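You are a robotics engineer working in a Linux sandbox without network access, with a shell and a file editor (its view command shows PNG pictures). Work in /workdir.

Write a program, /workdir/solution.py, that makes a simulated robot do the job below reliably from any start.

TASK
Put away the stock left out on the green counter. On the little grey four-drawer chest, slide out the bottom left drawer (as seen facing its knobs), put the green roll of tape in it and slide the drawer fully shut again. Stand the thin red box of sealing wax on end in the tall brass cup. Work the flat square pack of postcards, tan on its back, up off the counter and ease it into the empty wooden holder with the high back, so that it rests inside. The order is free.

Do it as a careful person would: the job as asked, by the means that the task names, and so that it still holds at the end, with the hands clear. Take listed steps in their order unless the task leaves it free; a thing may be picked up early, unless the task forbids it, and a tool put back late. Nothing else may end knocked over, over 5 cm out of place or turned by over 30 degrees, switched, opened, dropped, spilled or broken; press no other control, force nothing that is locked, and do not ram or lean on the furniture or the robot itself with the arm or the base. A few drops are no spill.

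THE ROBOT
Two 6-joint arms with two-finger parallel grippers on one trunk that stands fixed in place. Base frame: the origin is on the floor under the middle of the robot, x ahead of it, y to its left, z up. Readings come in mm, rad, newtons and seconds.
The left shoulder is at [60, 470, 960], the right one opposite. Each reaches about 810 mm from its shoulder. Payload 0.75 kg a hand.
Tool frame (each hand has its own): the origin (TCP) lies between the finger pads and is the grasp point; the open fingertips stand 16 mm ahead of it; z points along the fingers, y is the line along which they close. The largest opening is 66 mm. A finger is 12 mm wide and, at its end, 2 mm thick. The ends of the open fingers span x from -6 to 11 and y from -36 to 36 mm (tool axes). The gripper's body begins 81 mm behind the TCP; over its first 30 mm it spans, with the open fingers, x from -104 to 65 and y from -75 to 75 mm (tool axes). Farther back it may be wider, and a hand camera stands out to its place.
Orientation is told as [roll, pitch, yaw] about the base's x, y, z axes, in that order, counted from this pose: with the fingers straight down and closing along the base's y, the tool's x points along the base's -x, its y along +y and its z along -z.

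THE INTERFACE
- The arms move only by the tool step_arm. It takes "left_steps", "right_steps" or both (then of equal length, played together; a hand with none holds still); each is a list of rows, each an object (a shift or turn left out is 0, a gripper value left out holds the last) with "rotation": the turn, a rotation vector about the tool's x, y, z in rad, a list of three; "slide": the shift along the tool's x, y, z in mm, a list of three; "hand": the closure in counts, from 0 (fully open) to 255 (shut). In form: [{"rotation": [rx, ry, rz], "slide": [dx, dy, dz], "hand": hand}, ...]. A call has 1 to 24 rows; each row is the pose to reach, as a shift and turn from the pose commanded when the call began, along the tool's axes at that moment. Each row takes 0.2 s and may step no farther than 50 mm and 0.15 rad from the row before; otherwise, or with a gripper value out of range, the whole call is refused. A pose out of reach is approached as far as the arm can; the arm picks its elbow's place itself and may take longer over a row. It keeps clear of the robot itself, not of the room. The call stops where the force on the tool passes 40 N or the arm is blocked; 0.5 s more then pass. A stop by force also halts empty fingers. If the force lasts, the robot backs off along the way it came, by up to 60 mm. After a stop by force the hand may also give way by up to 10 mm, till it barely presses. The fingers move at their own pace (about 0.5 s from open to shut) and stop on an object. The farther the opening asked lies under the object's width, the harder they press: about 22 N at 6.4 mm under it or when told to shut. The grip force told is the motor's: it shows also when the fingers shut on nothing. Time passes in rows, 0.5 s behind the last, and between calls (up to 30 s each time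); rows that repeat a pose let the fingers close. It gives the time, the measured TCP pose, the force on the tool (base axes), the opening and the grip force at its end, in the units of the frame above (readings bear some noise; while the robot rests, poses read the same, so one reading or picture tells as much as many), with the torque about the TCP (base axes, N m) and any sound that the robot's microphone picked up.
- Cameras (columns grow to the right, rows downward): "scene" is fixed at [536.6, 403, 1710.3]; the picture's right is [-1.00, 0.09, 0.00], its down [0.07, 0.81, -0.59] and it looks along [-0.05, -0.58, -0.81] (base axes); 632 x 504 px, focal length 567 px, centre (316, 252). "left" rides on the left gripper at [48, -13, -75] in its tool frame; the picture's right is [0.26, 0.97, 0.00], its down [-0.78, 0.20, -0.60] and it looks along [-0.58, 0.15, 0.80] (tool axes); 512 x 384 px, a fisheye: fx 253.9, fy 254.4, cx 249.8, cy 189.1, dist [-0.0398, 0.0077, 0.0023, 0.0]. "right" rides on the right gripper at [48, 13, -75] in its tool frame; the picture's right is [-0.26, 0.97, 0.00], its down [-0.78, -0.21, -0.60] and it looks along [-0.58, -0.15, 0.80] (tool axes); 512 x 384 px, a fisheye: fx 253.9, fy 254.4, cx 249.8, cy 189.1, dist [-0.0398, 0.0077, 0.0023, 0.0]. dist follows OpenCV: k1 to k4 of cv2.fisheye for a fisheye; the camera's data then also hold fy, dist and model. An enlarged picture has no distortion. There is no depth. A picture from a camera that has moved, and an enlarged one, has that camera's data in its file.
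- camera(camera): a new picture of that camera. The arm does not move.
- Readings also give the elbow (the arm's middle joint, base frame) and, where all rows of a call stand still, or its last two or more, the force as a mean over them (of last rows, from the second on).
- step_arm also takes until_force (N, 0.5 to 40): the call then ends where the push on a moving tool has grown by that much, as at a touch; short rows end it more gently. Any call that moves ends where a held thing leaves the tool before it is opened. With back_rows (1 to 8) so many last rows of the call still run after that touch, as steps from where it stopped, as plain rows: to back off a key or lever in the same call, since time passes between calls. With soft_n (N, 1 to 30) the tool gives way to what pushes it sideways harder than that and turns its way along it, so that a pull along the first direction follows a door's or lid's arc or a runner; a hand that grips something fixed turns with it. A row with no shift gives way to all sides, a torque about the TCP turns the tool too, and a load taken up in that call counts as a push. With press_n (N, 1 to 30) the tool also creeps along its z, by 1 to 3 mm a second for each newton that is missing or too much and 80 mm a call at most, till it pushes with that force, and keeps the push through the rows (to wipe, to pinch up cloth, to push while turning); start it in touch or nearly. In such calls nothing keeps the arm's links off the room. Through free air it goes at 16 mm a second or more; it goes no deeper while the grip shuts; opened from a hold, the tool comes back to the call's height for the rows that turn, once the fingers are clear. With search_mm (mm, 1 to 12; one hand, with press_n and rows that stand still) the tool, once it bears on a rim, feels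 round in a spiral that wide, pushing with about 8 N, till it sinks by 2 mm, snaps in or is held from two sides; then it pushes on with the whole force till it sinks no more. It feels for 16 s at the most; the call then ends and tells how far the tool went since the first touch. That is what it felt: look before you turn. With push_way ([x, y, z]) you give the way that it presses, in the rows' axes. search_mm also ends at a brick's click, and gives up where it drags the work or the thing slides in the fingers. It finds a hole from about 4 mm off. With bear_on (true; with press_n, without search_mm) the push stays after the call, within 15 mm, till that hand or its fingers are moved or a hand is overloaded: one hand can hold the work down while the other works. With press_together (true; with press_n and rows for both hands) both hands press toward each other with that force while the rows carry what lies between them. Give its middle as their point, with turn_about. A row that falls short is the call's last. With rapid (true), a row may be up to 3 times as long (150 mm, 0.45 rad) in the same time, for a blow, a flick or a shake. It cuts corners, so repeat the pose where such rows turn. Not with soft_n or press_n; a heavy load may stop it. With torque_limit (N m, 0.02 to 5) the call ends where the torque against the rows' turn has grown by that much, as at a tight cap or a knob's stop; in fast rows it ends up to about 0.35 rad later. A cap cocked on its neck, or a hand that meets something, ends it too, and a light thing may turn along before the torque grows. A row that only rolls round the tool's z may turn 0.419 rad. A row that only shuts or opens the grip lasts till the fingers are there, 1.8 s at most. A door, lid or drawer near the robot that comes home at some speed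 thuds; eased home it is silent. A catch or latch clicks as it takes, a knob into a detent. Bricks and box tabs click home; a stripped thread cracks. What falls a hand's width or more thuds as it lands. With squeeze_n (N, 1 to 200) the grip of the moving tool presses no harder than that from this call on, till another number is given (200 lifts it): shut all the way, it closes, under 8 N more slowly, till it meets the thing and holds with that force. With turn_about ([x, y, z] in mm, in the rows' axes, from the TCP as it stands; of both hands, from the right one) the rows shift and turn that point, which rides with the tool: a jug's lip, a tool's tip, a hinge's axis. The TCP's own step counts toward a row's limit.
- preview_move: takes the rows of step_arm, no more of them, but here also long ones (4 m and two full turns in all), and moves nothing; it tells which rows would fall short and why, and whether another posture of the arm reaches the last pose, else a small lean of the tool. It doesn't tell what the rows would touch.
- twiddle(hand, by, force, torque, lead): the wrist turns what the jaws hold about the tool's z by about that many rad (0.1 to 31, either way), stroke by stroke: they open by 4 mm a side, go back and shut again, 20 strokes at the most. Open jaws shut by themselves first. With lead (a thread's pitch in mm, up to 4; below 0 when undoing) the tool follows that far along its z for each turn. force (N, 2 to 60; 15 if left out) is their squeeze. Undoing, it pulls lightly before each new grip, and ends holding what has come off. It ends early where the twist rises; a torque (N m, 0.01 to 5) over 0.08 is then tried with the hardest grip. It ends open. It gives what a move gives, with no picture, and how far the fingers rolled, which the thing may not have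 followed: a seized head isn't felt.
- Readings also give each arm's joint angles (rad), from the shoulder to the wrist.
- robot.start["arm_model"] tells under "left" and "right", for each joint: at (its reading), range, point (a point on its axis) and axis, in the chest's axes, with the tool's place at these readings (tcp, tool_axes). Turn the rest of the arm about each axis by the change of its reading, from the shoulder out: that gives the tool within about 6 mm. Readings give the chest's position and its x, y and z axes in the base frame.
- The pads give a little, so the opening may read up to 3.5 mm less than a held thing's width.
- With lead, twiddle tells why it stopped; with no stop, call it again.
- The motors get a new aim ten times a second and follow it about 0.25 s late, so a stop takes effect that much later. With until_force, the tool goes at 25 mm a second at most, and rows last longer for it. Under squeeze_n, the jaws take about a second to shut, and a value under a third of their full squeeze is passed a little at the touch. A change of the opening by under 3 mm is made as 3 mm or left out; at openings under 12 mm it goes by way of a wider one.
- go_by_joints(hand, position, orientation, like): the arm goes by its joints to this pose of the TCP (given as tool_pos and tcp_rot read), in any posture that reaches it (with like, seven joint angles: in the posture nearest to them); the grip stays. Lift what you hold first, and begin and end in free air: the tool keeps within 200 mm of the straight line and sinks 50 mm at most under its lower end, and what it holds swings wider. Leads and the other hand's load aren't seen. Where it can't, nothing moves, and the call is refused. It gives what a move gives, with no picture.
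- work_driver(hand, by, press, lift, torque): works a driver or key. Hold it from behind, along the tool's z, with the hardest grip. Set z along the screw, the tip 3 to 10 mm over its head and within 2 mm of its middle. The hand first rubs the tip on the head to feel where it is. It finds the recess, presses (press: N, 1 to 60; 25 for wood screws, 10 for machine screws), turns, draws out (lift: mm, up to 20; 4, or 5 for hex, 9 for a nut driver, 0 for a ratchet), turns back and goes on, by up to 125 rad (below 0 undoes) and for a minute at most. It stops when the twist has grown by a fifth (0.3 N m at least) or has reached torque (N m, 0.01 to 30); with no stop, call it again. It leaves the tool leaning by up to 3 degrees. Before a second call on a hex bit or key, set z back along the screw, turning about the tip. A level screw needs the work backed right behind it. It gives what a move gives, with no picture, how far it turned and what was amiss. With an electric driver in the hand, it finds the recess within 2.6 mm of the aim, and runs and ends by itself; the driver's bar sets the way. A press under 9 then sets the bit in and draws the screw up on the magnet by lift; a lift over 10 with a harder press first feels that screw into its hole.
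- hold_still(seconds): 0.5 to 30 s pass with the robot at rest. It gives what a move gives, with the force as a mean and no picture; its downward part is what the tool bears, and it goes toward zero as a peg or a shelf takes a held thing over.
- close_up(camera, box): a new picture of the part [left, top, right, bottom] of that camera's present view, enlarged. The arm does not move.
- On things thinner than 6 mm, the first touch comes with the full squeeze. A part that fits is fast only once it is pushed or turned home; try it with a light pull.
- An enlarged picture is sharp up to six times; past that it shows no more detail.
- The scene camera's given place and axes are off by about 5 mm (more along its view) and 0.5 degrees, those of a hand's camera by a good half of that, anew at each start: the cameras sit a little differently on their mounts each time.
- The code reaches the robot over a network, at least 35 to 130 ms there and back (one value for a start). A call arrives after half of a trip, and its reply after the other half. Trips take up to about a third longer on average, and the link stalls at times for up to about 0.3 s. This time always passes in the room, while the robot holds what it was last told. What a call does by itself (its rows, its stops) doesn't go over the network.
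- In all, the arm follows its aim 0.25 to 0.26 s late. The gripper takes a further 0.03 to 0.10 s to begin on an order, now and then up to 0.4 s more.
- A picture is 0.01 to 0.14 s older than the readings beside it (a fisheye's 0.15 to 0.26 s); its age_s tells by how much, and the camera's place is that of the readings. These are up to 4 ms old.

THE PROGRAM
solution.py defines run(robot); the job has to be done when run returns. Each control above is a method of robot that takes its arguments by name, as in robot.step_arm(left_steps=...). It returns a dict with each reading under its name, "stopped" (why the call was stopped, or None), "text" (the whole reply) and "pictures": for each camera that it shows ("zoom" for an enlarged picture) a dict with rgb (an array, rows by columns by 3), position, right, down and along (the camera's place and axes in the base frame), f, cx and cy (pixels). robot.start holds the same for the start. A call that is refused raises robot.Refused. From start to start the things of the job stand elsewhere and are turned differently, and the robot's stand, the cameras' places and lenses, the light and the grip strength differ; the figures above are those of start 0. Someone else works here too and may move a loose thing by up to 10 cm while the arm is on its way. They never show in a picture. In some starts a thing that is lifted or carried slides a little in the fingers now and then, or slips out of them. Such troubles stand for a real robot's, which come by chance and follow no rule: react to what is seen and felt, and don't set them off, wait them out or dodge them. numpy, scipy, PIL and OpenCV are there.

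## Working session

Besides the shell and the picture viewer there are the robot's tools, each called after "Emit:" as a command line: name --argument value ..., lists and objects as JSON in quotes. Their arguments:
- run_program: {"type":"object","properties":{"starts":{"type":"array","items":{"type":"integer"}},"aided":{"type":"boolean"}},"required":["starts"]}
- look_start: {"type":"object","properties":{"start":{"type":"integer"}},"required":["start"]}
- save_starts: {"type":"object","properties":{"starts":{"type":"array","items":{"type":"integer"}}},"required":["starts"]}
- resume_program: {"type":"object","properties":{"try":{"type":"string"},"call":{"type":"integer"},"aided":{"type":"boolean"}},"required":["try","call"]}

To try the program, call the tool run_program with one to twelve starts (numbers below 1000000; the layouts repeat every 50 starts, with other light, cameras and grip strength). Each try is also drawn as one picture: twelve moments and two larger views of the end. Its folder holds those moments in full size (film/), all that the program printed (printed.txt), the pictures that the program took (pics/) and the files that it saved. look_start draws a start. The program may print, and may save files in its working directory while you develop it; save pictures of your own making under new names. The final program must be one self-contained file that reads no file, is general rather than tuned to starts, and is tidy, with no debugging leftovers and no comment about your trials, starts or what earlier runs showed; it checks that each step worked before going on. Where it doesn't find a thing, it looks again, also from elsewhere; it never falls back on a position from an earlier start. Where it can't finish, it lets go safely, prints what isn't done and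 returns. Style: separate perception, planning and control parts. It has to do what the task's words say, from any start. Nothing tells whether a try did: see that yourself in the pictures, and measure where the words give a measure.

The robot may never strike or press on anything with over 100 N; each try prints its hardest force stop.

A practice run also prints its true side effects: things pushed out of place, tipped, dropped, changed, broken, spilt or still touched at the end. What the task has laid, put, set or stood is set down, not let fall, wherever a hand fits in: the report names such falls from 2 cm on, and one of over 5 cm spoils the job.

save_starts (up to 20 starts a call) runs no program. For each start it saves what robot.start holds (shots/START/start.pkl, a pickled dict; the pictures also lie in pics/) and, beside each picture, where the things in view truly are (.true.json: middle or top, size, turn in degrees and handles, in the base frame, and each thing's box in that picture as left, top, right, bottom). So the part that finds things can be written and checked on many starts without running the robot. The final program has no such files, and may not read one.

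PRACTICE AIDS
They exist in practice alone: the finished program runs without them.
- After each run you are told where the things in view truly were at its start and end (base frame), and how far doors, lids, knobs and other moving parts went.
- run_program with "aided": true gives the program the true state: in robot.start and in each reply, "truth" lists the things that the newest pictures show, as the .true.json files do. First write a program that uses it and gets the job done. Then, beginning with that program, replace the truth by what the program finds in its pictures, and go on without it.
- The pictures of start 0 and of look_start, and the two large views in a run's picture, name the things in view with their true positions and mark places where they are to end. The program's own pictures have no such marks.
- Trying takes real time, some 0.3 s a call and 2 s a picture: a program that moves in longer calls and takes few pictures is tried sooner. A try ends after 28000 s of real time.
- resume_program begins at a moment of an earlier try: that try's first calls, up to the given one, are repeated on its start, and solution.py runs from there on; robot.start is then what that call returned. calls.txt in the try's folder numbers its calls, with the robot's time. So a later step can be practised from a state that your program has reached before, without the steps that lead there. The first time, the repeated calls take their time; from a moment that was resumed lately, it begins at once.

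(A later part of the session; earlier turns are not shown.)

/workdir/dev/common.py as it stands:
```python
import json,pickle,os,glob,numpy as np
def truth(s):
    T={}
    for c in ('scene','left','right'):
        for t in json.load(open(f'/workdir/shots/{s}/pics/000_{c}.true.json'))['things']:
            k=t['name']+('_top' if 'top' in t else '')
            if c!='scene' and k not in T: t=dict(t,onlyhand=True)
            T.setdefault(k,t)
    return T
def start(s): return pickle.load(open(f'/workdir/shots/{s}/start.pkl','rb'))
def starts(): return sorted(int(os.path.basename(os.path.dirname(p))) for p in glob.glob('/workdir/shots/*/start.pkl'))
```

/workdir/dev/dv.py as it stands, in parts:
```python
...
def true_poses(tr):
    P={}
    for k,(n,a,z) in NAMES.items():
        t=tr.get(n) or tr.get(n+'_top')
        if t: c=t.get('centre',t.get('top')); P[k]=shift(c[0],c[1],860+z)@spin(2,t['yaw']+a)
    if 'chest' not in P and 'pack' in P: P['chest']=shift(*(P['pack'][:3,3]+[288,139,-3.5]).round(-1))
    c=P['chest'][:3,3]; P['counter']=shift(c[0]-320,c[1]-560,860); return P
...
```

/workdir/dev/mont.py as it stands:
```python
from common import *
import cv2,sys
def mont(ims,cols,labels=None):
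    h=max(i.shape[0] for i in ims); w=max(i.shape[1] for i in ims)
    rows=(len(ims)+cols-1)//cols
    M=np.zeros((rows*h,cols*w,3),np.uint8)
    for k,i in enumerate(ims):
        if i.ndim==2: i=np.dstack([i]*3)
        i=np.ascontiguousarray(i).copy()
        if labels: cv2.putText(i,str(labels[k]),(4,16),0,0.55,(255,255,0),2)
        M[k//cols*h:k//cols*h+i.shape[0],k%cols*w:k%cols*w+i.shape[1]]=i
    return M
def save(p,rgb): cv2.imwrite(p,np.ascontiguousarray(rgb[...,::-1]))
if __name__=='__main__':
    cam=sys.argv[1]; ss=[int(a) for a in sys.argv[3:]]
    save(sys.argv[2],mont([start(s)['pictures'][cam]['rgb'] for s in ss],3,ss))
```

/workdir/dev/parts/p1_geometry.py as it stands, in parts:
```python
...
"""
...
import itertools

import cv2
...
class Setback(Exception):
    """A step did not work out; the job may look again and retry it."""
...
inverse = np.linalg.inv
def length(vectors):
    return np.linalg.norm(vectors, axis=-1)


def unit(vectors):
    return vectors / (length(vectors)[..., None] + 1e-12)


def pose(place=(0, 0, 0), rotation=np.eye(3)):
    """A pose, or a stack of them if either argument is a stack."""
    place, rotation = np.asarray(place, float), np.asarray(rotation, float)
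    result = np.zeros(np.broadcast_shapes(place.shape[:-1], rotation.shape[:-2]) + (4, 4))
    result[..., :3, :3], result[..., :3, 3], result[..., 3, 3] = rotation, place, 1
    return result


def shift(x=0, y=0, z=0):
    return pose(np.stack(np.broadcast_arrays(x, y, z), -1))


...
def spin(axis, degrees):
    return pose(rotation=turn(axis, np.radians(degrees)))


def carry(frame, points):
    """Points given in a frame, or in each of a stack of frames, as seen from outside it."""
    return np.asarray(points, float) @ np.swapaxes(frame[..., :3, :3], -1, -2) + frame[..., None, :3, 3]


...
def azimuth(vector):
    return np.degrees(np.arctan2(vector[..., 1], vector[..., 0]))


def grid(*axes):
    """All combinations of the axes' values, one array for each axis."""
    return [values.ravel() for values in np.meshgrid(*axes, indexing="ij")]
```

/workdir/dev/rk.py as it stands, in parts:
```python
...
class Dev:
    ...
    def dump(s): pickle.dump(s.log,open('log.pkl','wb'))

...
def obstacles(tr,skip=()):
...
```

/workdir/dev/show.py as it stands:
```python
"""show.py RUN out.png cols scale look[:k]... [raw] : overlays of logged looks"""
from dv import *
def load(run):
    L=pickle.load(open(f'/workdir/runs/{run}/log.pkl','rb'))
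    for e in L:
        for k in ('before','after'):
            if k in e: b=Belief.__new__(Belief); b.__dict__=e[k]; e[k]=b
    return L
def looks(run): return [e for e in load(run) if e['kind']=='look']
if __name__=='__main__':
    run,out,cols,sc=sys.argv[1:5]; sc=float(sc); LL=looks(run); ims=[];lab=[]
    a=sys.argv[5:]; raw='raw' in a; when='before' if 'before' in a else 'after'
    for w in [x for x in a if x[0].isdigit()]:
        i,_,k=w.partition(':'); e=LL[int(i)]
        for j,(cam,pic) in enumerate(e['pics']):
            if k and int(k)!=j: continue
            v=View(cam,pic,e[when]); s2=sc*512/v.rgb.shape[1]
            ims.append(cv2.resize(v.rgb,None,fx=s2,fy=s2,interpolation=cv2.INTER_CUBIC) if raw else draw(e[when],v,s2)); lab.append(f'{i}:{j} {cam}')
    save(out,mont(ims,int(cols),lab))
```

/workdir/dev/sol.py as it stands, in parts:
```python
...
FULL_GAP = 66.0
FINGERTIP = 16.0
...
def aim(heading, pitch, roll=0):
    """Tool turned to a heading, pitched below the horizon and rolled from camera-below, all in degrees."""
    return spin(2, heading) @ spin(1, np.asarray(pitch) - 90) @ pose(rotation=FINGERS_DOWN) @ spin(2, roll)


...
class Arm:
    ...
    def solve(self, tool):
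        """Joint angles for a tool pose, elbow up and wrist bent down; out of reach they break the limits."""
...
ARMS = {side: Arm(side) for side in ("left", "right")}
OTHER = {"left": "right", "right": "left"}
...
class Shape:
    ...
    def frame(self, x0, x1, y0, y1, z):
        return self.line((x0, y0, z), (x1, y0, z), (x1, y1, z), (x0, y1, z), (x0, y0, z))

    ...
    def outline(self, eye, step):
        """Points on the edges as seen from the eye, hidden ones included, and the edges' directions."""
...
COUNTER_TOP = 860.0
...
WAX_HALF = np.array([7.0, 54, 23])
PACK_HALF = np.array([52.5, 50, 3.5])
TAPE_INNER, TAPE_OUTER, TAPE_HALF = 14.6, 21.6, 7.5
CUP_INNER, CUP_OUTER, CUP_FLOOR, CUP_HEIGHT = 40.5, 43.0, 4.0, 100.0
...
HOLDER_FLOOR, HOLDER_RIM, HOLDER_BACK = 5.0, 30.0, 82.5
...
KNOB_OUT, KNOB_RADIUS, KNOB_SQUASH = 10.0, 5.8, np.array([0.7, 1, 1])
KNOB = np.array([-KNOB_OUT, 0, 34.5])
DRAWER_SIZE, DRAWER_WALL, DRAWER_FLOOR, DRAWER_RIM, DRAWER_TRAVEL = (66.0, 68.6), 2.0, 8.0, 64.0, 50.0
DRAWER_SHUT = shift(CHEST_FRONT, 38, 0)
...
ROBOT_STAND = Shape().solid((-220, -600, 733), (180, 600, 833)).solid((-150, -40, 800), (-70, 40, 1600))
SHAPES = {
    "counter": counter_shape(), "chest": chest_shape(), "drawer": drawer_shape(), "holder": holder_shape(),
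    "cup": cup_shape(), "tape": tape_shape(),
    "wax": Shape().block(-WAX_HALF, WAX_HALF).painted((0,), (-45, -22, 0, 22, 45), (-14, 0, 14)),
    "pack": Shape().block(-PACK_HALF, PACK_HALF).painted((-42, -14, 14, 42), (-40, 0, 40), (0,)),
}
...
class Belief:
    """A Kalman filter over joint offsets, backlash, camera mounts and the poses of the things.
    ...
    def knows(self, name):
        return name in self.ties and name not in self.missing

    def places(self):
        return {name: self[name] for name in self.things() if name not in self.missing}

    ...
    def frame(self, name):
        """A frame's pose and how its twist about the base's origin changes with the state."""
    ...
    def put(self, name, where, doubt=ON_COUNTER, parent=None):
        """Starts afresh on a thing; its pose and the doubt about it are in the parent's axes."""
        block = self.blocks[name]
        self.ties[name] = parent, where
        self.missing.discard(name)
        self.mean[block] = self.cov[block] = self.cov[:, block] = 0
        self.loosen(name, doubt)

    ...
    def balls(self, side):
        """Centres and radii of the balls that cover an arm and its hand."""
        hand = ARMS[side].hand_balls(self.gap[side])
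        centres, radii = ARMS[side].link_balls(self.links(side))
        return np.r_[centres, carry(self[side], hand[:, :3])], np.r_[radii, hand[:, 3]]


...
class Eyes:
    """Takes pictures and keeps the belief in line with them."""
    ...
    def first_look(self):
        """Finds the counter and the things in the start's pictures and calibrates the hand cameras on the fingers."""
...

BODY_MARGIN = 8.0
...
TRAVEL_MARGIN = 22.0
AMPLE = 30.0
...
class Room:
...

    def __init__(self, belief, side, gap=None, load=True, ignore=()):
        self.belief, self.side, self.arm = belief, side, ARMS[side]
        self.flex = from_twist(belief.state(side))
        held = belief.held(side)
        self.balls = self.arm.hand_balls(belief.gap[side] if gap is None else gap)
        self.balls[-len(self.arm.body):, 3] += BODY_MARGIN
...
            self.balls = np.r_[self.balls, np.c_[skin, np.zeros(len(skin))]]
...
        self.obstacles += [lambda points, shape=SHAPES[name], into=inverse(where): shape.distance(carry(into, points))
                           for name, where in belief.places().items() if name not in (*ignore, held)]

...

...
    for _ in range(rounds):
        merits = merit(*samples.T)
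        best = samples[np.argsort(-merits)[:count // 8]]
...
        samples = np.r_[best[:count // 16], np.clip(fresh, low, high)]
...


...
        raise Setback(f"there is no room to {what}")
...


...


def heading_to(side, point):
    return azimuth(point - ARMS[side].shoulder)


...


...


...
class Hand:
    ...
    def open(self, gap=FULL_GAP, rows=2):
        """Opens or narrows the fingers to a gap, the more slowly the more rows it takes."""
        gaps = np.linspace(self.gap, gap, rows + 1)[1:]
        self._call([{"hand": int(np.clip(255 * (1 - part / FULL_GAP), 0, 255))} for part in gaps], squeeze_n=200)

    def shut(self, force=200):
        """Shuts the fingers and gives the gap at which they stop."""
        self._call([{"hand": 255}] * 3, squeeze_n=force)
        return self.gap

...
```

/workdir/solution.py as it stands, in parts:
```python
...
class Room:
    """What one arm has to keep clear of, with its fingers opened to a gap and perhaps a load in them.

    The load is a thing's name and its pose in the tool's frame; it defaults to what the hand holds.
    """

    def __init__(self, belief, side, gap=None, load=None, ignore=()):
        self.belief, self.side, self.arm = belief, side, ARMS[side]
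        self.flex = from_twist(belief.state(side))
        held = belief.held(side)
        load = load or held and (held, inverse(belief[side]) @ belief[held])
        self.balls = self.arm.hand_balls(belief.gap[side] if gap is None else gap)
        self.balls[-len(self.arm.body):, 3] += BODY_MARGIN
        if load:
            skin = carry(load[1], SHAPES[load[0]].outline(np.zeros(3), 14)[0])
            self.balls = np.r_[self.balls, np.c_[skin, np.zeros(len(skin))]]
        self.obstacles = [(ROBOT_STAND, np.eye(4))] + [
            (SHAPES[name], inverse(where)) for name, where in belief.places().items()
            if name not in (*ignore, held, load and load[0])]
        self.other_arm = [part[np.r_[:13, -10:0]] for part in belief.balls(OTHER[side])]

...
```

```bash
cd /workdir/dev
python3 - <<'E'
p='parts/p5_planning.py'; s=open(p).read()
s=s.replace("centres, radii = (part[np.r_[:13, -10:0]] for part in belief.balls(OTHER[side]))","centres, radii = belief.balls(OTHER[side])")
s=s.replace('''        self.obstacles = [ROBOT_STAND.distance, lambda points: (length(points[..., None, :] - centres) - radii).min(-1) - 20]
''','''        self.obstacles = [ROBOT_STAND.distance]
        if OTHER[side] not in ignore:
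            self.obstacles.append(lambda points: (length(points[..., None, :] - centres) - radii).min(-1) - ARM_MARGIN)
''').replace("BODY_MARGIN = 8.0\n","BODY_MARGIN = 8.0\nARM_MARGIN = 15.0\n")
a=s.index('def optimise(')
s=s[:a]+'''def optimise(merit, bounds, rounds=10, count=160):
    """The best values within their bounds and their merit, by the cross-entropy method; merit takes an array of each."""
    chance, (low, high) = np.random.default_rng(0), np.transpose(bounds)
    samples = chance.uniform(low, high, (8 * count, len(low)))
    for _ in range(rounds):
        merits = merit(*samples.T)
        best = samples[np.argsort(-merits)[:count // 8]]
        fresh = chance.multivariate_normal(best[:count // 16].mean(0), 1.5 * np.atleast_2d(np.cov(best.T)), count)
        samples = np.r_[best[:count // 16], np.clip(fresh, low, high)]
    return merits.max(), best[0]


def best_plan(what, merit, bounds, *choices):
    """The choices and values, in that order, with the most merit; only merit above zero will do."""
    outcomes = [(*optimise(functools.partial(merit, *chosen), bounds), chosen) for chosen in itertools.product(*choices)]
    most, values, chosen = max(outcomes, key=lambda outcome: outcome[0])
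    if most <= 0:
        raise Setback(f"there is no room to {what}")
    return (*chosen, *values)


def rated(ease, cost, enough=8.0):
    """Merit of a candidate: more for ease up to enough, less for cost, and not above zero without room."""
    return np.where(ease > 0, np.maximum(100 + 2 * np.minimum(ease, enough) - cost, 1), ease)


def heading_to(side, point):
    return azimuth(point - ARMS[side].shoulder)


def backed(tools, distance):
    return tools @ shift(z=-distance)


def raised(poses, height):
    return shift(z=height) @ poses


def pinch(depth=0):
    """The tool's pose from a point that lies between its pads, this far behind the fingertips."""
    return shift(-3.5, 0, depth - FINGERTIP)


'''
open(p,'w').write(s)
p='parts/p1_geometry.py'; s=open(p).read()
s=s.replace("import itertools\n","import collections\nimport functools\nimport itertools\n")
open(p,'w').write(s)
E
cat > parts/p6_plans.py <<'E'
# ======================================================================================================
# Planning: where to hold each thing and how to bring it to its place
# ======================================================================================================

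# The arm, its tool's pose in the thing's frame, the gap to come with and the width that the fingers will meet.
Grasp = collections.namedtuple("Grasp", "side grip gap width")

STAND_OFF = 60.0
KNOB_GAP = 26.0
PACK_GRIP_DEPTH = 17.0
PACK_OVERHANG = 27.0
PACK_FOOT, PACK_TIPPING_LEAN = 16.0, 12.0
WAX_ENDS = [spin(2, end) @ spin(0, face) for end in (90, -90) for face in range(0, 360, 90)]
PACK_EDGES = [spin(2, edge) @ spin(0, face) for edge in range(0, 360, 90) for face in (0, 180)]


def half_size(half, frame):
    return np.abs(half @ frame[:3, :3])


def plan_rest(belief, side):
    """A pose out of the other arm's way, from which the hand's camera overlooks the counter."""
    room, sign = Room(belief, side, ignore=[OTHER[side]]), ARMS[side].sign

    def tool(x, y, z):
        return shift(x, -sign * y, z) @ aim(20 * sign, 70)

    def merit(x, y, z):
        return rated(room.ease(tool(x, y, z)), (abs(x - 260) + abs(y - 290) + abs(z - 1100)) / 10, AMPLE)

    return tool(*best_plan("rest the arm", merit, [(180, 320), (220, 340), (1030, 1150)]))


def plan_way_out(belief, side):
    """A pose a little away from where the tool is, along the way that gains room fastest."""
    room, tool = Room(belief, side), belief[side]
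    ways = np.stack(grid(*[np.linspace(-1, 1, 5)] * 3), -1)
    ways = unit(ways[(length(ways) > 0.9) & (ways[:, 2] >= 0)])
    gains = sum(np.minimum(room.ease(pose(ways * distance) @ tool), distance) / np.sqrt(distance)
                for distance in (3, 6, 12, 20, 32, 50))
    return pose(50 * ways[np.argmax(gains + 2 * ways @ (Z - tool[:3, 2]))]) @ tool


def plan_lookouts(belief, point):
    """For each arm that can, a tool pose from which its camera sees the point from nearby."""
    for side in sorted(ARMS, key=lambda side: length(point - ARMS[side].shoulder)):
        room, ahead = Room(belief, side), heading_to(side, point)

        def tool(heading, pitch, distance):
            return backed(pose(point) @ aim(ahead + heading, pitch) @ spin(1, 20), distance)

        def merit(heading, pitch, distance):
            return rated(room.ease(tool(heading, pitch, distance)), abs(pitch - 60) / 3 + distance / 15, 20)

        most, values = optimise(merit, [(-40, 40), (25, 75), (130, 330)])
        if most > 0:
            yield side, tool(*values)


# ---- The drawer and the tape

def drawer_at(extension):
    return shift(-np.asarray(extension)) @ DRAWER_SHUT


def plan_knob_grasp(belief, extension):
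    rooms = {side: Room(belief, side, gap=KNOB_GAP, ignore=["drawer"]) for side in ARMS}
    ends = belief["drawer"], belief["chest"] @ drawer_at(extension)

    def grip(heading, pitch):
        return pose(KNOB) @ aim(heading, pitch) @ pinch(6.5)

    def merit(side, heading, pitch):
        stages = [backed(end @ grip(heading, pitch), back) for end in ends for back in (0, STAND_OFF)]
        return rated(rooms[side].ease(*stages), abs(heading) + abs(pitch - 33) / 4 + (side == "left"))

    side, *values = best_plan("take the knob", merit, [(-14, 14), (22, 58)], ARMS)
    return Grasp(side, grip(*values), KNOB_GAP, 2 * KNOB_RADIUS)


def plan_tape_grasp(belief, sides):
    """Across the roll where it lies flat, by its faces where it stands on its rim."""
    tape = belief["tape"]
    flat = abs(tape[2, 2]) > 0.7
    gap, width = (FULL_GAP, 2 * TAPE_OUTER) if flat else (40, 2 * TAPE_HALF)
    rooms = {side: Room(belief, side, gap=gap) for side in sides}

    def tool(side, heading, pitch):
        if flat:
            return pose(tape[:3, 3]) @ aim(heading_to(side, tape[:3, 3]) + heading, pitch) @ pinch(3.5)
        return pose(tape[:3, 3]) @ aim(azimuth(tape[:3, 2]) + 90 * np.sign(heading), pitch) @ pinch(-9)

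    def merit(side, heading, pitch):
        grasp = tool(side, heading, pitch)
        ease = np.minimum(rooms[side].ease(grasp) + 4, rooms[side].ease(backed(grasp, STAND_OFF), raised(grasp, 40)))
        return rated(ease, abs(pitch - 55) / 5 + abs(heading) / 20)

    side, *values = best_plan("take the tape", merit, [(-100, 100), (35, 90)], sides)
    return Grasp(side, inverse(tape) @ tool(side, *values), gap, width)


def plan_handover(belief, giver):
    """Where the giver shows the tape, low over the counter, and how the other hand takes it by its faces."""
    taker, held = OTHER[giver], inverse(belief[giver]) @ belief["tape"]
    outward = azimuth(held[2, :3])
    rooms = Room(belief, giver, ignore=[taker]), Room(belief, taker, gap=40, ignore=[giver, "tape"])
    front = belief["counter"][0, 3]

    def showing(x, y, z, heading, pitch, roll):
        return shift(front + x, y, COUNTER_TOP + z) @ aim(ARMS[giver].sign * heading, pitch, roll)

    def grip(flip, angle):
        return aim(outward + 180 + angle, 0, flip) @ pinch(12 - TAPE_OUTER)

    def merit(flip, angle, x, y, z, *turns):
        giving = showing(x, y, z, *turns)
        taking = giving @ held @ grip(flip, angle)
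        ease = np.minimum(rooms[0].ease(giving, backed(giving, 50)), rooms[1].ease(taking, backed(taking, STAND_OFF)))
        return rated(ease, z / 5 + abs(angle) / 4 + np.maximum(130 - x, 0) / 6, 20)

    flip, angle, *values = best_plan("hand the tape over", merit, [(-30, 30), (50, 220), (-120, 120), (50, 200), (20, 110),
                                                                 (5, 85), (-100, 100)], (90, -90))
    return showing(*values), Grasp(taker, grip(flip, angle), 40, 2 * TAPE_HALF)


def plan_posting(belief, side):
    """Tool poses in the drawer's frame: above its mouth, and as deep in it as the tape can be brought."""
    room, drawer = Room(belief, side, gap=2 * TAPE_HALF + 6), belief["drawer"]
    middle = (inverse(belief[side]) @ belief["tape"])[:3, 3]

    def entry(quarter, x, y, heading, pitch, roll, way_heading, way_pitch):
        way = aim(way_heading, way_pitch)[..., :3, 2]
        return pose(-36 * way) @ shift(x, y, DRAWER_RIM) @ aim(heading, pitch, quarter + roll) @ pose(-middle), way

    def run(*values):
        tool, way = entry(*values)
        return room.run(drawer @ tool, way @ drawer[:3, :3].T, 2.5, 76)

    def merit(*values):
        return (run(*values) - 36) * -entry(*values)[1][..., 2]

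    values = best_plan("put the tape into the drawer", merit, [(14, 32), (-10, 10), (-55, 55), (30, 80), (-40, 40),
                                                              (-40, 40), (45, 85)], (-135, -45, 45, 135))
    tool, way = entry(*values)
    return tool, pose(way * run(*np.array(values)[:, None])) @ tool


# ---- The wax

WAX_SETTING = [(-75, 75), (0, 12), (0, 12), (0, 12), (0, 30)]


def wax_into_cup(belief, side, grip, heading, offset, lean, drop, entry_lean):
    """Tool poses from above the cup down into it, and their cost; the grip is counted from the wax's upper end."""
    cup = belief["cup"][:3, 3]
    facing = pose(cup) @ spin(2, heading_to(side, cup))
    level = spin(1, 90) @ grip
    upright = spin(2, heading - azimuth(level[..., :3, 2])) @ shift(z=WAX_HALF[1]) @ level
    foot = CUP_FLOOR + drop + WAX_HALF[2] * np.sin(np.radians(lean))
    stages = [facing @ shift(-offset * part, 0, foot * part + (CUP_HEIGHT + 32) * (1 - part))
              @ spin(1, -lean * part - entry_lean * (1 - part)) @ upright for part in np.linspace(0, 1, 5)]
    return stages, abs(heading) / 40 + offset / 4 + lean / 3 + drop + entry_lean / 12


def plan_wax_grasp(belief, sides):
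    """Near one end and aslant, so that the same hold will stand the box in the cup."""
    wax = belief["wax"]
    ends = [end for end in WAX_ENDS if (wax @ end)[2, 2] - (wax @ end)[2, 0] > 0.6]

    def gap(end):
        return min(2 * half_size(WAX_HALF, end)[1] + 28, FULL_GAP)

    def grip(end, roll, pitch, along, below):
        x, _, z = half_size(WAX_HALF, end)
        return shift(along - x, 0, z - np.minimum(below, 2 * z - 4)) @ aim(0, pitch, roll) @ pinch()

    def merit(side, end, roll, pitch, along, below, *setting):
        hold = grip(end, roll, pitch, along, below)
        grasp, (stages, cost) = wax @ end @ hold, wax_into_cup(belief, side, hold, *setting)
        room = Room(belief, side, gap=gap(end))
        ease = np.minimum(room.ease(grasp) + 3, room.ease(backed(grasp, STAND_OFF), raised(grasp, 40)))
        ease = np.minimum(ease, Room(belief, side, gap=gap(end) - 18, ignore=["wax"]).ease(*stages))
        overlap = np.minimum(along / np.maximum(np.cos(np.radians(pitch)), 0.01), below / np.sin(np.radians(pitch)))
        return rated(ease, cost + np.maximum(24 - overlap, 0) + np.maximum(18 - np.minimum(along, below), 0))

    side, end, *values = best_plan("stand the wax in the cup", merit, [(10, 135), (12, 40), (10, 32), *WAX_SETTING],
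                                   sides, ends, (0, 180))
    return Grasp(side, end @ grip(end, *values[:4]), gap(end), 2 * half_size(WAX_HALF, end)[1])


def plan_wax_setting(belief, side):
    """Tool poses in the cup's frame that stand the held wax in it."""
    hold = inverse(belief["wax"]) @ belief[side]
    hold = min((inverse(end) @ hold for end in WAX_ENDS), key=lambda grip: grip[0, 3])
    room = Room(belief, side, gap=belief.gap[side] + 10, load=False)
    loaded = Room(belief, side)

    def merit(*setting):
        stages, cost = wax_into_cup(belief, side, hold, *setting)
        return rated(np.minimum(room.ease(*stages), loaded.ease(*stages[:-1]) - 3), cost)

    stages = wax_into_cup(belief, side, hold, *best_plan("stand the wax in the cup", merit, WAX_SETTING))[0]
    return inverse(belief["cup"]) @ np.array(stages)


# ---- The pack of postcards

PACK_SETTING = [(-35, PACK_TIPPING_LEAN), (-50, PACK_TIPPING_LEAN)]


def near_edge(pack):
    """The pack's frame turned so that z is up and x points from the edge nearest the robot to the far one."""
    return max(PACK_EDGES, key=lambda edge: (pack @ edge)[0, 0] + (pack @ edge)[2, 2])


def pack_in_holder(height, face, lean):
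    """In the holder's frame, the pose of a pack that stands with its x down and leans toward the high back."""
    foot = shift(0, PACK_FOOT, HOLDER_FLOOR + PACK_HALF[2] * np.abs(np.sin(np.radians(lean))))
    return foot @ spin(0, -np.asarray(lean)) @ spin(2, face) @ spin(1, 90) @ shift(-height / 2)


def pack_into_holder(height, grip, face, lean, hand_lean):
    """Tool poses that set the pack down at a lean, the gap to open to, and tool poses that then tip it over."""
    standing = pack_in_holder(height, face, lean) @ grip
    setting = [raised(standing, 100), raised(standing, 40), standing]
    slant = np.radians(PACK_TIPPING_LEAN + 8 - np.minimum(hand_lean, lean))
    gap = np.minimum(13 * np.tan(slant) + 2 * PACK_HALF[2] / np.cos(slant) + 12, FULL_GAP)
    tipping = []
    for part in (0, 0.5, 1):
        pack = pack_in_holder(height, face, lean + part * (PACK_TIPPING_LEAN - lean))
        hand = pack_in_holder(height, face, lean + part * np.minimum(hand_lean - lean, 0))
        front = -np.sign(face)
        tip = pack @ shift(PACK_GRIP_DEPTH - 2 - height / 2, grip[..., 1, 3] + FINGERTIP * grip[..., 1, 2], front * PACK_HALF[2])
        turned = (hand @ grip)[..., :3, :3]
        tipping.append(pose(tip[..., :3, 3] - front * hand[..., :3, 2] * np.asarray(gap / 2)[..., None], turned) @ pinch())
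    return setting, gap, tipping


def rate_pack_setting(belief, side, height, grip, face, lean, hand_lean):
    setting, _, tipping = pack_into_holder(height, grip, face, lean, hand_lean)
    holder = belief["holder"]
    ease = np.minimum(Room(belief, side, gap=10, load=False, ignore=["pack"]).ease(*(holder @ tool for tool in setting)),
                      Room(belief, side, gap=26, load=False, ignore=["pack"]).ease(
                          holder @ tipping[-1], backed(holder @ tipping[-1], 40)) + 4)
    return ease, (PACK_TIPPING_LEAN - lean) / 5 + (PACK_TIPPING_LEAN - np.minimum(hand_lean, lean)) / 5


def plan_pack_grasp(belief, sides):
    """A grasp that hooks one finger under the overhang, and the tool's pose in the pack's frame once it is shut."""
    edge = near_edge(belief["pack"])
    flat, (x, _, z) = belief["pack"] @ edge, half_size(PACK_HALF, edge)

    def hold(roll, angle, depth=PACK_GRIP_DEPTH):
        return shift(depth - x) @ aim(angle, 0, roll) @ pinch()

    def gap(tilt):
        return (PACK_GRIP_DEPTH * np.sin(np.radians(tilt)) + 2 * z) / np.cos(np.radians(tilt)) + 18

    def hook(roll, angle, tilt):
        return shift(-x, 0, -z) @ spin(1, tilt) @ shift(x, 0, gap(tilt) / 2 - 6) @ hold(roll, angle)

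    def merit(side, roll, face, angle, tilt, *setting):
        ease, cost = rate_pack_setting(belief, side, 2 * x, hold(roll, angle), face, *setting)
        grasp = flat @ hook(roll, angle, tilt)
        reaching = Room(belief, side, gap=36, ignore=["pack"]).ease(grasp, backed(grasp, 35), raised(grasp, 80))
        return rated(np.minimum(ease, reaching + 4), cost + abs(angle) / 8 + tilt / 4)

    side, roll, _, angle, tilt, *_ = best_plan("take the pack", merit, [(-50, 50), (8, 45), *PACK_SETTING],
                                               sides, (90, -90), (90, -90))
    lifted = shift(x, 0, -z) @ spin(1, tilt) @ shift(-x, 0, z) @ hold(roll, angle)
    return Grasp(side, edge @ hook(roll, angle, tilt), gap(tilt), 2 * z), edge @ lifted, edge @ hold(roll, angle)


def plan_pack_setting(belief, side):
    """In the holder's frame: see pack_into_holder; also the pose that the pack is to end in."""
    hold = inverse(belief["pack"]) @ belief[side]
    edge = min(PACK_EDGES, key=lambda edge: (inverse(edge) @ hold)[0, 3])
    height, grip = 2 * half_size(PACK_HALF, edge)[0], inverse(edge) @ hold

    def merit(*setting):
        return rated(*rate_pack_setting(belief, side, height, grip, *setting))

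    face, *values = best_plan("stand the pack in the holder", merit, PACK_SETTING, (90, -90))
    return (*pack_into_holder(height, grip, face, *values), pack_in_holder(height, face, 20) @ inverse(edge))


E
python3 - <<'E'
p='/workdir/dev/parts/p5_planning.py'; s=open(p).read()
s=s.replace('''    """What one arm has to keep clear of, with its fingers opened to a gap and perhaps a load in them.

    The load is a thing's name and its pose in the tool's frame; it defaults to what the hand holds.
    """
''','''    """What one arm has to keep clear of, with its fingers opened to a gap and with or without what it holds."""
''').replace("gap=None, load=None, ignore=()","gap=None, load=True, ignore=()")
s=s.replace('''        load = load or held and (held, inverse(belief[side]) @ belief[held])
''','')
s=s.replace('''        if load:
            skin = carry(load[1], SHAPES[load[0]].outline(np.zeros(3), 7)[0])''','''        if held and load:
            skin = carry(inverse(belief[side]) @ belief[held], SHAPES[held].outline(np.zeros(3), 7)[0])''')
s=s.replace("if name not in (*ignore, held, load and load[0])]","if name not in (*ignore, held)]")
open(p,'w').write(s)
E
python3 build.py; cat > /tmp/p1.py <<'E'
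from dv import *
import sol
REP=[]
_bp=sol.best_plan
def bp(what,merit,bounds,*ch):
    t0=time.time()
    try: v=_bp(what,merit,bounds,*ch)
    except Setback: REP.append(f'FAIL({what})'); raise
    m=merit(*v[:len(ch)],*np.array(v[len(ch):])[:,None])[0]
    REP.append(f"{what.split()[0]}:{m:.0f} {[x if isinstance(x,str) else round(float(x)) for x in v if not isinstance(x,np.ndarray)]} {time.time()-t0:.0f}s".replace(', ',',').replace("'",'')); return v
sol.best_plan=bp
def world(s):
    b=Belief(start(s))
    for k,P in true_poses(truth(s)).items(): b.put(k,P)
    b.put('drawer',DRAWER_SHUT,[.3]*6,'chest')
    for side in ARMS: b.motors[side]=ARMS[side].solve(plan_rest(b,side))
    REP.clear(); return b
def take(b,name,g,grip=None):
    grip=g.grip if grip is None else grip
    b.motors[g.side]=ARMS[g.side].solve(raised(b[name]@g.grip,40)); b.gap[g.side]=g.width; b.put(name,inverse(grip),[1]*6,g.side)
def wax(b):
    g=plan_wax_grasp(b,['left']); take(b,'wax',g); plan_wax_setting(b,g.side)
def pack(b):
    for k in ('wax','tape'): b.missing.add(k)
    g,l,h=plan_pack_grasp(b,['right']); take(b,'pack',g,h); plan_pack_setting(b,g.side)
def tape(b):
    b.missing.add('wax'); plan_knob_grasp(b,50); b.put('drawer',drawer_at(50),[.3]*6,'chest')
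    g=plan_tape_grasp(b,['left']); take(b,'tape',g); T,g2=plan_handover(b,'left')
    b.motors['left']=ARMS['left'].solve(T); take(b,'tape',g2); b.motors['left']=ARMS['left'].solve(plan_rest(b,'left')); REP.pop(); plan_posting(b,'right')
if __name__=='__main__':
  f=globals()[sys.argv[1]]
  for s in [int(a) for a in sys.argv[2:]]:
    if s==46: continue
    try: b=world(s); f(b)
    except Setback: pass
    except KeyError as e: REP.append(f'no {e}')
    print(s,*REP,flush=True)
E
./py /tmp/p1.py wax $(seq 0 24) > /tmp/o0 & ./py /tmp/p1.py wax $(seq 25 49) > /tmp/o1; wait; cat /tmp/o0 /tmp/o1
```

```text
0 stand:110 [left,180,49,17,29,0,1,2,2,19] 2s stand:112 [0,1,1,2,16] 0s
1 stand:106 [left,180,60,18,30,21,1,0,9,8] 4s stand:107 [14,0,0,8,2] 1s
2 stand:115 [left,180,41,19,29,3,1,1,0,7] 4s stand:115 [-1,1,0,0,3] 1s
3 stand:109 [left,180,56,17,31,-26,0,0,5,4] 3s stand:111 [-16,0,0,5,0] 1s
4 stand:115 [left,180,47,18,30,-8,1,0,0,3] 4s stand:115 [4,0,0,0,7] 1s
5 stand:106 [left,180,57,18,27,66,0,0,8,2] 4s stand:107 [26,0,0,7,2] 1s
6 stand:108 [left,180,55,18,24,5,0,0,7,16] 4s stand:108 [0,1,0,7,9] 1s
7 stand:114 [left,0,31,22,28,18,1,0,0,5] 6s stand:114 [19,1,0,0,7] 1s
8 stand:115 [left,0,27,22,25,-16,1,0,0,0] 3s stand:115 [-16,1,0,0,4] 1s
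9 stand:104 [left,0,57,18,23,12,0,0,12,1] 3s stand:103 [28,0,0,11,3] 1s
10 stand:115 [left,0,22,23,20,-16,0,0,0,1] 4s stand:115 [-15,0,1,0,7] 1s
11 no 'cup'
12 stand:115 [left,0,32,21,26,13,1,0,0,4] 4s stand:115 [19,0,0,0,0] 1s
13 stand:76 [left,180,80,13,13,10,0,1,11,4] 5s stand:95 [-8,4,0,12,0] 1s
14 stand:111 [left,0,39,19,28,31,3,0,1,30] 4s stand:115 [15,0,0,0,1] 1s
15 stand:112 [left,0,37,19,25,-15,0,0,1,30] 3s stand:114 [-15,0,0,1,17] 0s
16 stand:115 [left,0,33,21,27,-13,0,0,0,0] 5s stand:115 [-13,0,1,0,0] 1s
17 stand:115 [left,0,27,22,21,-14,0,0,0,5] 5s stand:115 [-15,0,0,0,6] 1s
18 stand:69 [left,180,87,12,12,-13,4,5,11,4] 4s stand:91 [-10,12,1,12,0] 1s
19 stand:106 [left,0,38,19,23,25,4,1,6,30] 3s stand:113 [-12,0,0,2,9] 0s
20 stand:114 [left,180,40,20,25,-1,0,1,0,9] 4s stand:116 [6,0,0,0,2] 1s
21 stand:114 [left,180,42,18,28,-16,0,1,1,1] 4s stand:115 [0,0,0,0,3] 1s
22 stand:113 [left,180,34,22,20,-6,1,0,0,8] 3s stand:115 [1,0,0,0,3] 1s
23 stand:115 [left,180,36,23,25,0,1,1,0,0] 4s stand:116 [0,0,0,0,1] 1s
24 stand:108 [left,0,47,18,28,14,4,0,5,3] 4s stand:111 [18,0,0,5,2] 1s
25 stand:114 [left,180,39,21,29,-2,4,1,0,1] 4s stand:115 [0,0,1,0,2] 1s
26 stand:115 [left,180,34,21,22,-1,1,0,0,8] 4s stand:116 [-2,1,0,0,1] 1s
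27 stand:105 [left,0,51,15,24,43,0,0,5,4] 3s stand:110 [14,0,0,5,0] 1s
28 stand:115 [left,0,32,21,27,-20,0,1,0,7] 4s stand:114 [-16,0,1,0,9] 1s
29 stand:115 [left,180,35,20,22,3,0,1,0,0] 4s stand:115 [0,0,0,0,8] 1s
30 stand:108 [left,180,56,17,25,-17,0,1,7,0] 3s stand:109 [-13,1,0,7,1] 1s
31 stand:114 [left,180,38,19,25,-22,1,1,0,11] 5s stand:115 [2,1,0,0,3] 1s
32 stand:115 [left,0,36,21,29,-14,0,0,0,2] 6s stand:115 [-13,1,0,0,0] 1s
33 stand:108 [left,0,47,17,28,-19,3,1,5,6] 4s stand:112 [-10,0,0,4,2] 1s
34 no 'cup'
35 FAIL(stand the wax in the cup)
36 stand:116 [left,0,30,21,24,13,0,0,0,0] 3s stand:115 [-13,0,0,1,4] 1s
37 stand:115 [left,180,44,19,29,0,0,0,1,2] 5s stand:115 [2,1,0,0,2] 1s
38 stand:114 [left,0,36,20,28,21,2,0,1,4] 5s stand:115 [14,1,0,0,0] 1s
39 no 'cup'
40 stand:113 [left,180,47,18,27,-32,0,0,1,6] 4s stand:115 [-2,1,0,1,0] 1s
41 stand:76 [left,180,84,15,19,26,8,12,11,1] 2s stand:86 [-8,11,0,12,1] 1s
42 stand:116 [left,0,29,22,26,-12,0,0,0,0] 5s stand:115 [12,2,0,0,7] 1s
43 stand:114 [left,0,33,23,31,14,2,0,0,5] 5s stand:115 [-13,1,0,0,3] 1s
44 no 'cup'
45 no 'cup'
47 stand:112 [left,0,42,18,32,19,4,0,2,2] 6s stand:115 [17,0,0,0,1] 2s
48 stand:115 [left,180,32,21,31,1,1,0,0,1] 5s stand:116 [0,0,0,0,1] 1s
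49 stand:114 [left,180,45,18,27,-5,0,1,1,10] 5s stand:115 [-3,1,0,0,2] 1s
```

```bash
cd /workdir/dev; cat > /tmp/fl.py <<'E'
from dv import *
import types,os
os.makedirs('/workdir/dev/cache',exist_ok=True)
for s in [int(a) for a in sys.argv[1:]]:
    if s==46: continue
    st=start(s); b=Belief(st); Eyes(types.SimpleNamespace(start=st),b).first_look(); pickle.dump(b.places(),open(f'/workdir/dev/cache/{s}.pkl','wb'))
E
./py /tmp/fl.py 11 34 39 & ./py /tmp/fl.py 44 45; wait
python3 - <<'E'
p='/tmp/p1.py'; s=open(p).read()
s=s.replace("    b.put('drawer',DRAWER_SHUT,[.3]*6,'chest')\n    for side","    if not b.knows('cup'): b.put('cup',pickle.load(open(f'/workdir/dev/cache/{s}.pkl','rb'))['cup'])\n    b.put('drawer',DRAWER_SHUT,[.3]*6,'chest')\n    for side")
open(p,'w').write(s)
E
cat > /tmp/a.py <<'E'
import sys; sys.path.insert(0,'/tmp')
from p1 import *
R=[]
for s in range(50):
    if s==46: continue
    b=world(s); c=b['cup'][:3,3]; w=b['wax']; R.append((length((c-ARMS['left'].shoulder)[:2]),s,c[:2],length((c-ARMS['right'].shoulder)[:2]),b['chest'][:2,3],w[:2,3],(azimuth(w[:3,1])+90)%180-90))
for r in sorted(R,key=lambda r:-r[0])[:14]: print(f'{r[0]:.0f}',r[1],r[2].round(),f'{r[3]:.0f}',r[4],r[5],round(r[6]))
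print('wax yaw',sorted(round(r[6]) for r in R))
E
./py /tmp/a.py
```

```text
757 6 [695.  58.] 826 [ 600. -120.] [327. 178.] -21
748 11 [705.  91.] 855 [600. -70.] [436. 224.] -40
743 0 [709. 109.] 870 [650. -70.] [466. 113.] -9
721 41 [627.  24.] 752 [ 600. -120.] [440. 159.] -45
710 44 [701. 165.] 902 [600. -20.] [349. 267.] -86
700 15 [675. 136.] 863 [650. -70.] [356. 145.] -71
697 19 [688. 167.] 895 [600. -20.] [493. 124.] 80
681 45 [656. 141.] 854 [600. -20.] [516. 217.] 32
662 28 [593.  77.] 764 [550. -70.] [475. 212.] 23
662 34 [630. 133.] 830 [600. -20.] [474. 227.] 52
648 22 [615. 136.] 822 [600. -70.] [326. 158.] -53
643 7 [662. 243.] 933 [650. -70.] [517. 122.] 17
641 13 [581.  97.] 770 [600. -70.] [465. 252.] -11
639 17 [568.  82.] 750 [ 550. -120.] [289.  84.] 40
wax yaw [-87, -86, -78, -77, -76, -75, -71, -61, -57, -57, -56, -53, -51, -45, -40, -31, -24, -21, -21, -20, -14, -12, -11, -11, -10, -9, 0, 2, 6, 12, 17, 23, 29, 32, 40, 44, 47, 50, 51, 52, 63, 64, 65, 66, 66, 73, 79, 80, 83]
```

```bash
cd /workdir/dev; cat > /tmp/a.py <<'E'
import sys; sys.path.insert(0,'/tmp')
from p1 import *
for s in (13,18,35,41,11,44):
    b=world(s); w=b['wax']; print(s,'wax',w[:2,3],round((azimuth(w[:3,1])+90)%180-90),'tape',b['tape'][:2,3],'cup',b['cup'][:2,3].round(),'chest',b['chest'][:2,3])
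    for ign in ((),('tape',)):
        b=world(s); b.missing|=set(ign)
        try: wax(b)
        except Setback: pass
        print('  ',ign,*REP)
E
./py /tmp/a.py > /tmp/o0 & ./py /tmp/p1.py pack $(seq 0 24) > /tmp/o1; wait; cat /tmp/o0 /tmp/o1
```

```text
13 wax [465. 252.] -11 tape [317.  89.] cup [581.  97.] chest [600. -70.]
   () stand:76 [left,180,80,13,13,10,0,1,11,4] 5s stand:95 [-8,4,0,12,0] 1s
   ('tape',) stand:74 [left,180,81,12,12,9,6,7,10,1] 4s stand:95 [-6,4,0,12,1] 1s
18 wax [563. 240.] -14 tape [396.  96.] cup [513.  78.] chest [650. -70.]
   () stand:69 [left,180,87,12,12,-13,4,5,11,4] 4s stand:91 [-10,12,1,12,0] 1s
   ('tape',) stand:69 [left,180,87,12,12,-13,4,5,11,4] 3s stand:91 [-10,12,1,12,0] 1s
35 wax [547.  41.] 44 tape [377.  -2.] cup [547. 180.] chest [ 650. -120.]
   () FAIL(stand the wax in the cup)
   ('tape',) FAIL(stand the wax in the cup)
41 wax [440. 159.] -45 tape [358. -25.] cup [627.  24.] chest [ 600. -120.]
   () stand:76 [left,180,84,15,19,26,8,12,11,1] 2s stand:86 [-8,11,0,12,1] 1s
   ('tape',) stand:76 [left,180,84,15,19,26,8,12,11,1] 2s stand:86 [-8,11,0,12,1] 1s
11 wax [436. 224.] -40 tape [315.  31.] cup [705.  91.] chest [600. -70.]
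   () stand:95 [left,180,73,13,32,-16,0,1,12,30] 2s stand:103 [17,1,0,12,4] 1s
   ('tape',) stand:95 [left,180,73,13,32,-16,0,1,12,30] 2s stand:103 [17,1,0,12,4] 1s
44 wax [349. 267.] -86 tape [378.  51.] cup [701. 165.] chest [600. -20.]
   () stand:110 [left,0,43,18,25,-17,0,1,3,17] 3s stand:112 [-11,0,0,3,8] 0s
   ('tape',) stand:110 [left,0,43,18,25,-17,0,1,3,17] 3s stand:112 [-11,0,0,3,8] 0s
0 take:98 [right,90,90,-36,27,-5,3] 3s stand:109 [90,-5,5] 0s
1 take:107 [right,-90,90,-6,31,12,12] 3s stand:116 [90,12,12] 1s
2 take:101 [right,90,90,4,31,-1,-7] 3s stand:110 [90,-1,-7] 0s
3 take:108 [right,-90,90,0,32,12,12] 3s stand:116 [90,12,12] 1s
4 take:107 [right,-90,-90,-5,30,11,11] 4s stand:116 [-90,11,12] 1s
5 take:108 [right,90,90,2,30,10,10] 3s stand:116 [90,12,12] 1s
6 take:107 [right,-90,-90,-2,33,12,11] 3s stand:116 [-90,12,12] 1s
7 take:109 [right,90,-90,3,27,12,12] 3s stand:116 [-90,12,12] 1s
8 take:106 [right,90,-90,27,27,11,11] 3s stand:116 [-90,12,12] 0s
9 take:107 [right,-90,90,1,30,12,8] 3s stand:116 [90,12,12] 1s
10 take:108 [right,90,-90,0,31,12,10] 3s stand:116 [-90,12,12] 1s
11 take:106 [right,-90,90,1,30,6,7] 3s stand:114 [90,6,8] 1s
12 take:101 [right,-90,90,0,30,-6,9] 3s stand:109 [90,-6,12] 1s
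13 take:103 [right,90,90,-26,33,8,11] 3s stand:115 [90,8,8] 1s
14 take:105 [right,-90,90,0,30,5,5] 3s stand:113 [90,5,10] 1s
15 take:107 [right,-90,90,19,25,11,11] 3s stand:116 [90,12,12] 1s
16 take:108 [right,90,-90,0,30,12,12] 3s stand:116 [90,12,12] 1s
17 take:107 [right,90,-90,-3,31,11,11] 3s stand:116 [-90,12,12] 1s
18 take:110 [right,-90,-90,0,26,12,12] 3s stand:116 [-90,12,12] 0s
19 take:107 [right,-90,90,-11,31,12,12] 2s stand:116 [90,12,12] 0s
20 take:108 [right,90,90,0,31,12,11] 3s stand:116 [90,12,12] 1s
21 take:103 [right,-90,90,-6,31,1,1] 4s stand:112 [90,1,12] 1s
22 take:108 [right,-90,90,0,31,12,9] 3s stand:116 [90,12,10] 1s
23 take:108 [right,-90,90,1,31,12,9] 3s stand:116 [90,12,12] 1s
24 take:108 [right,-90,90,0,31,11,10] 3s stand:116 [90,12,12] 1s
```

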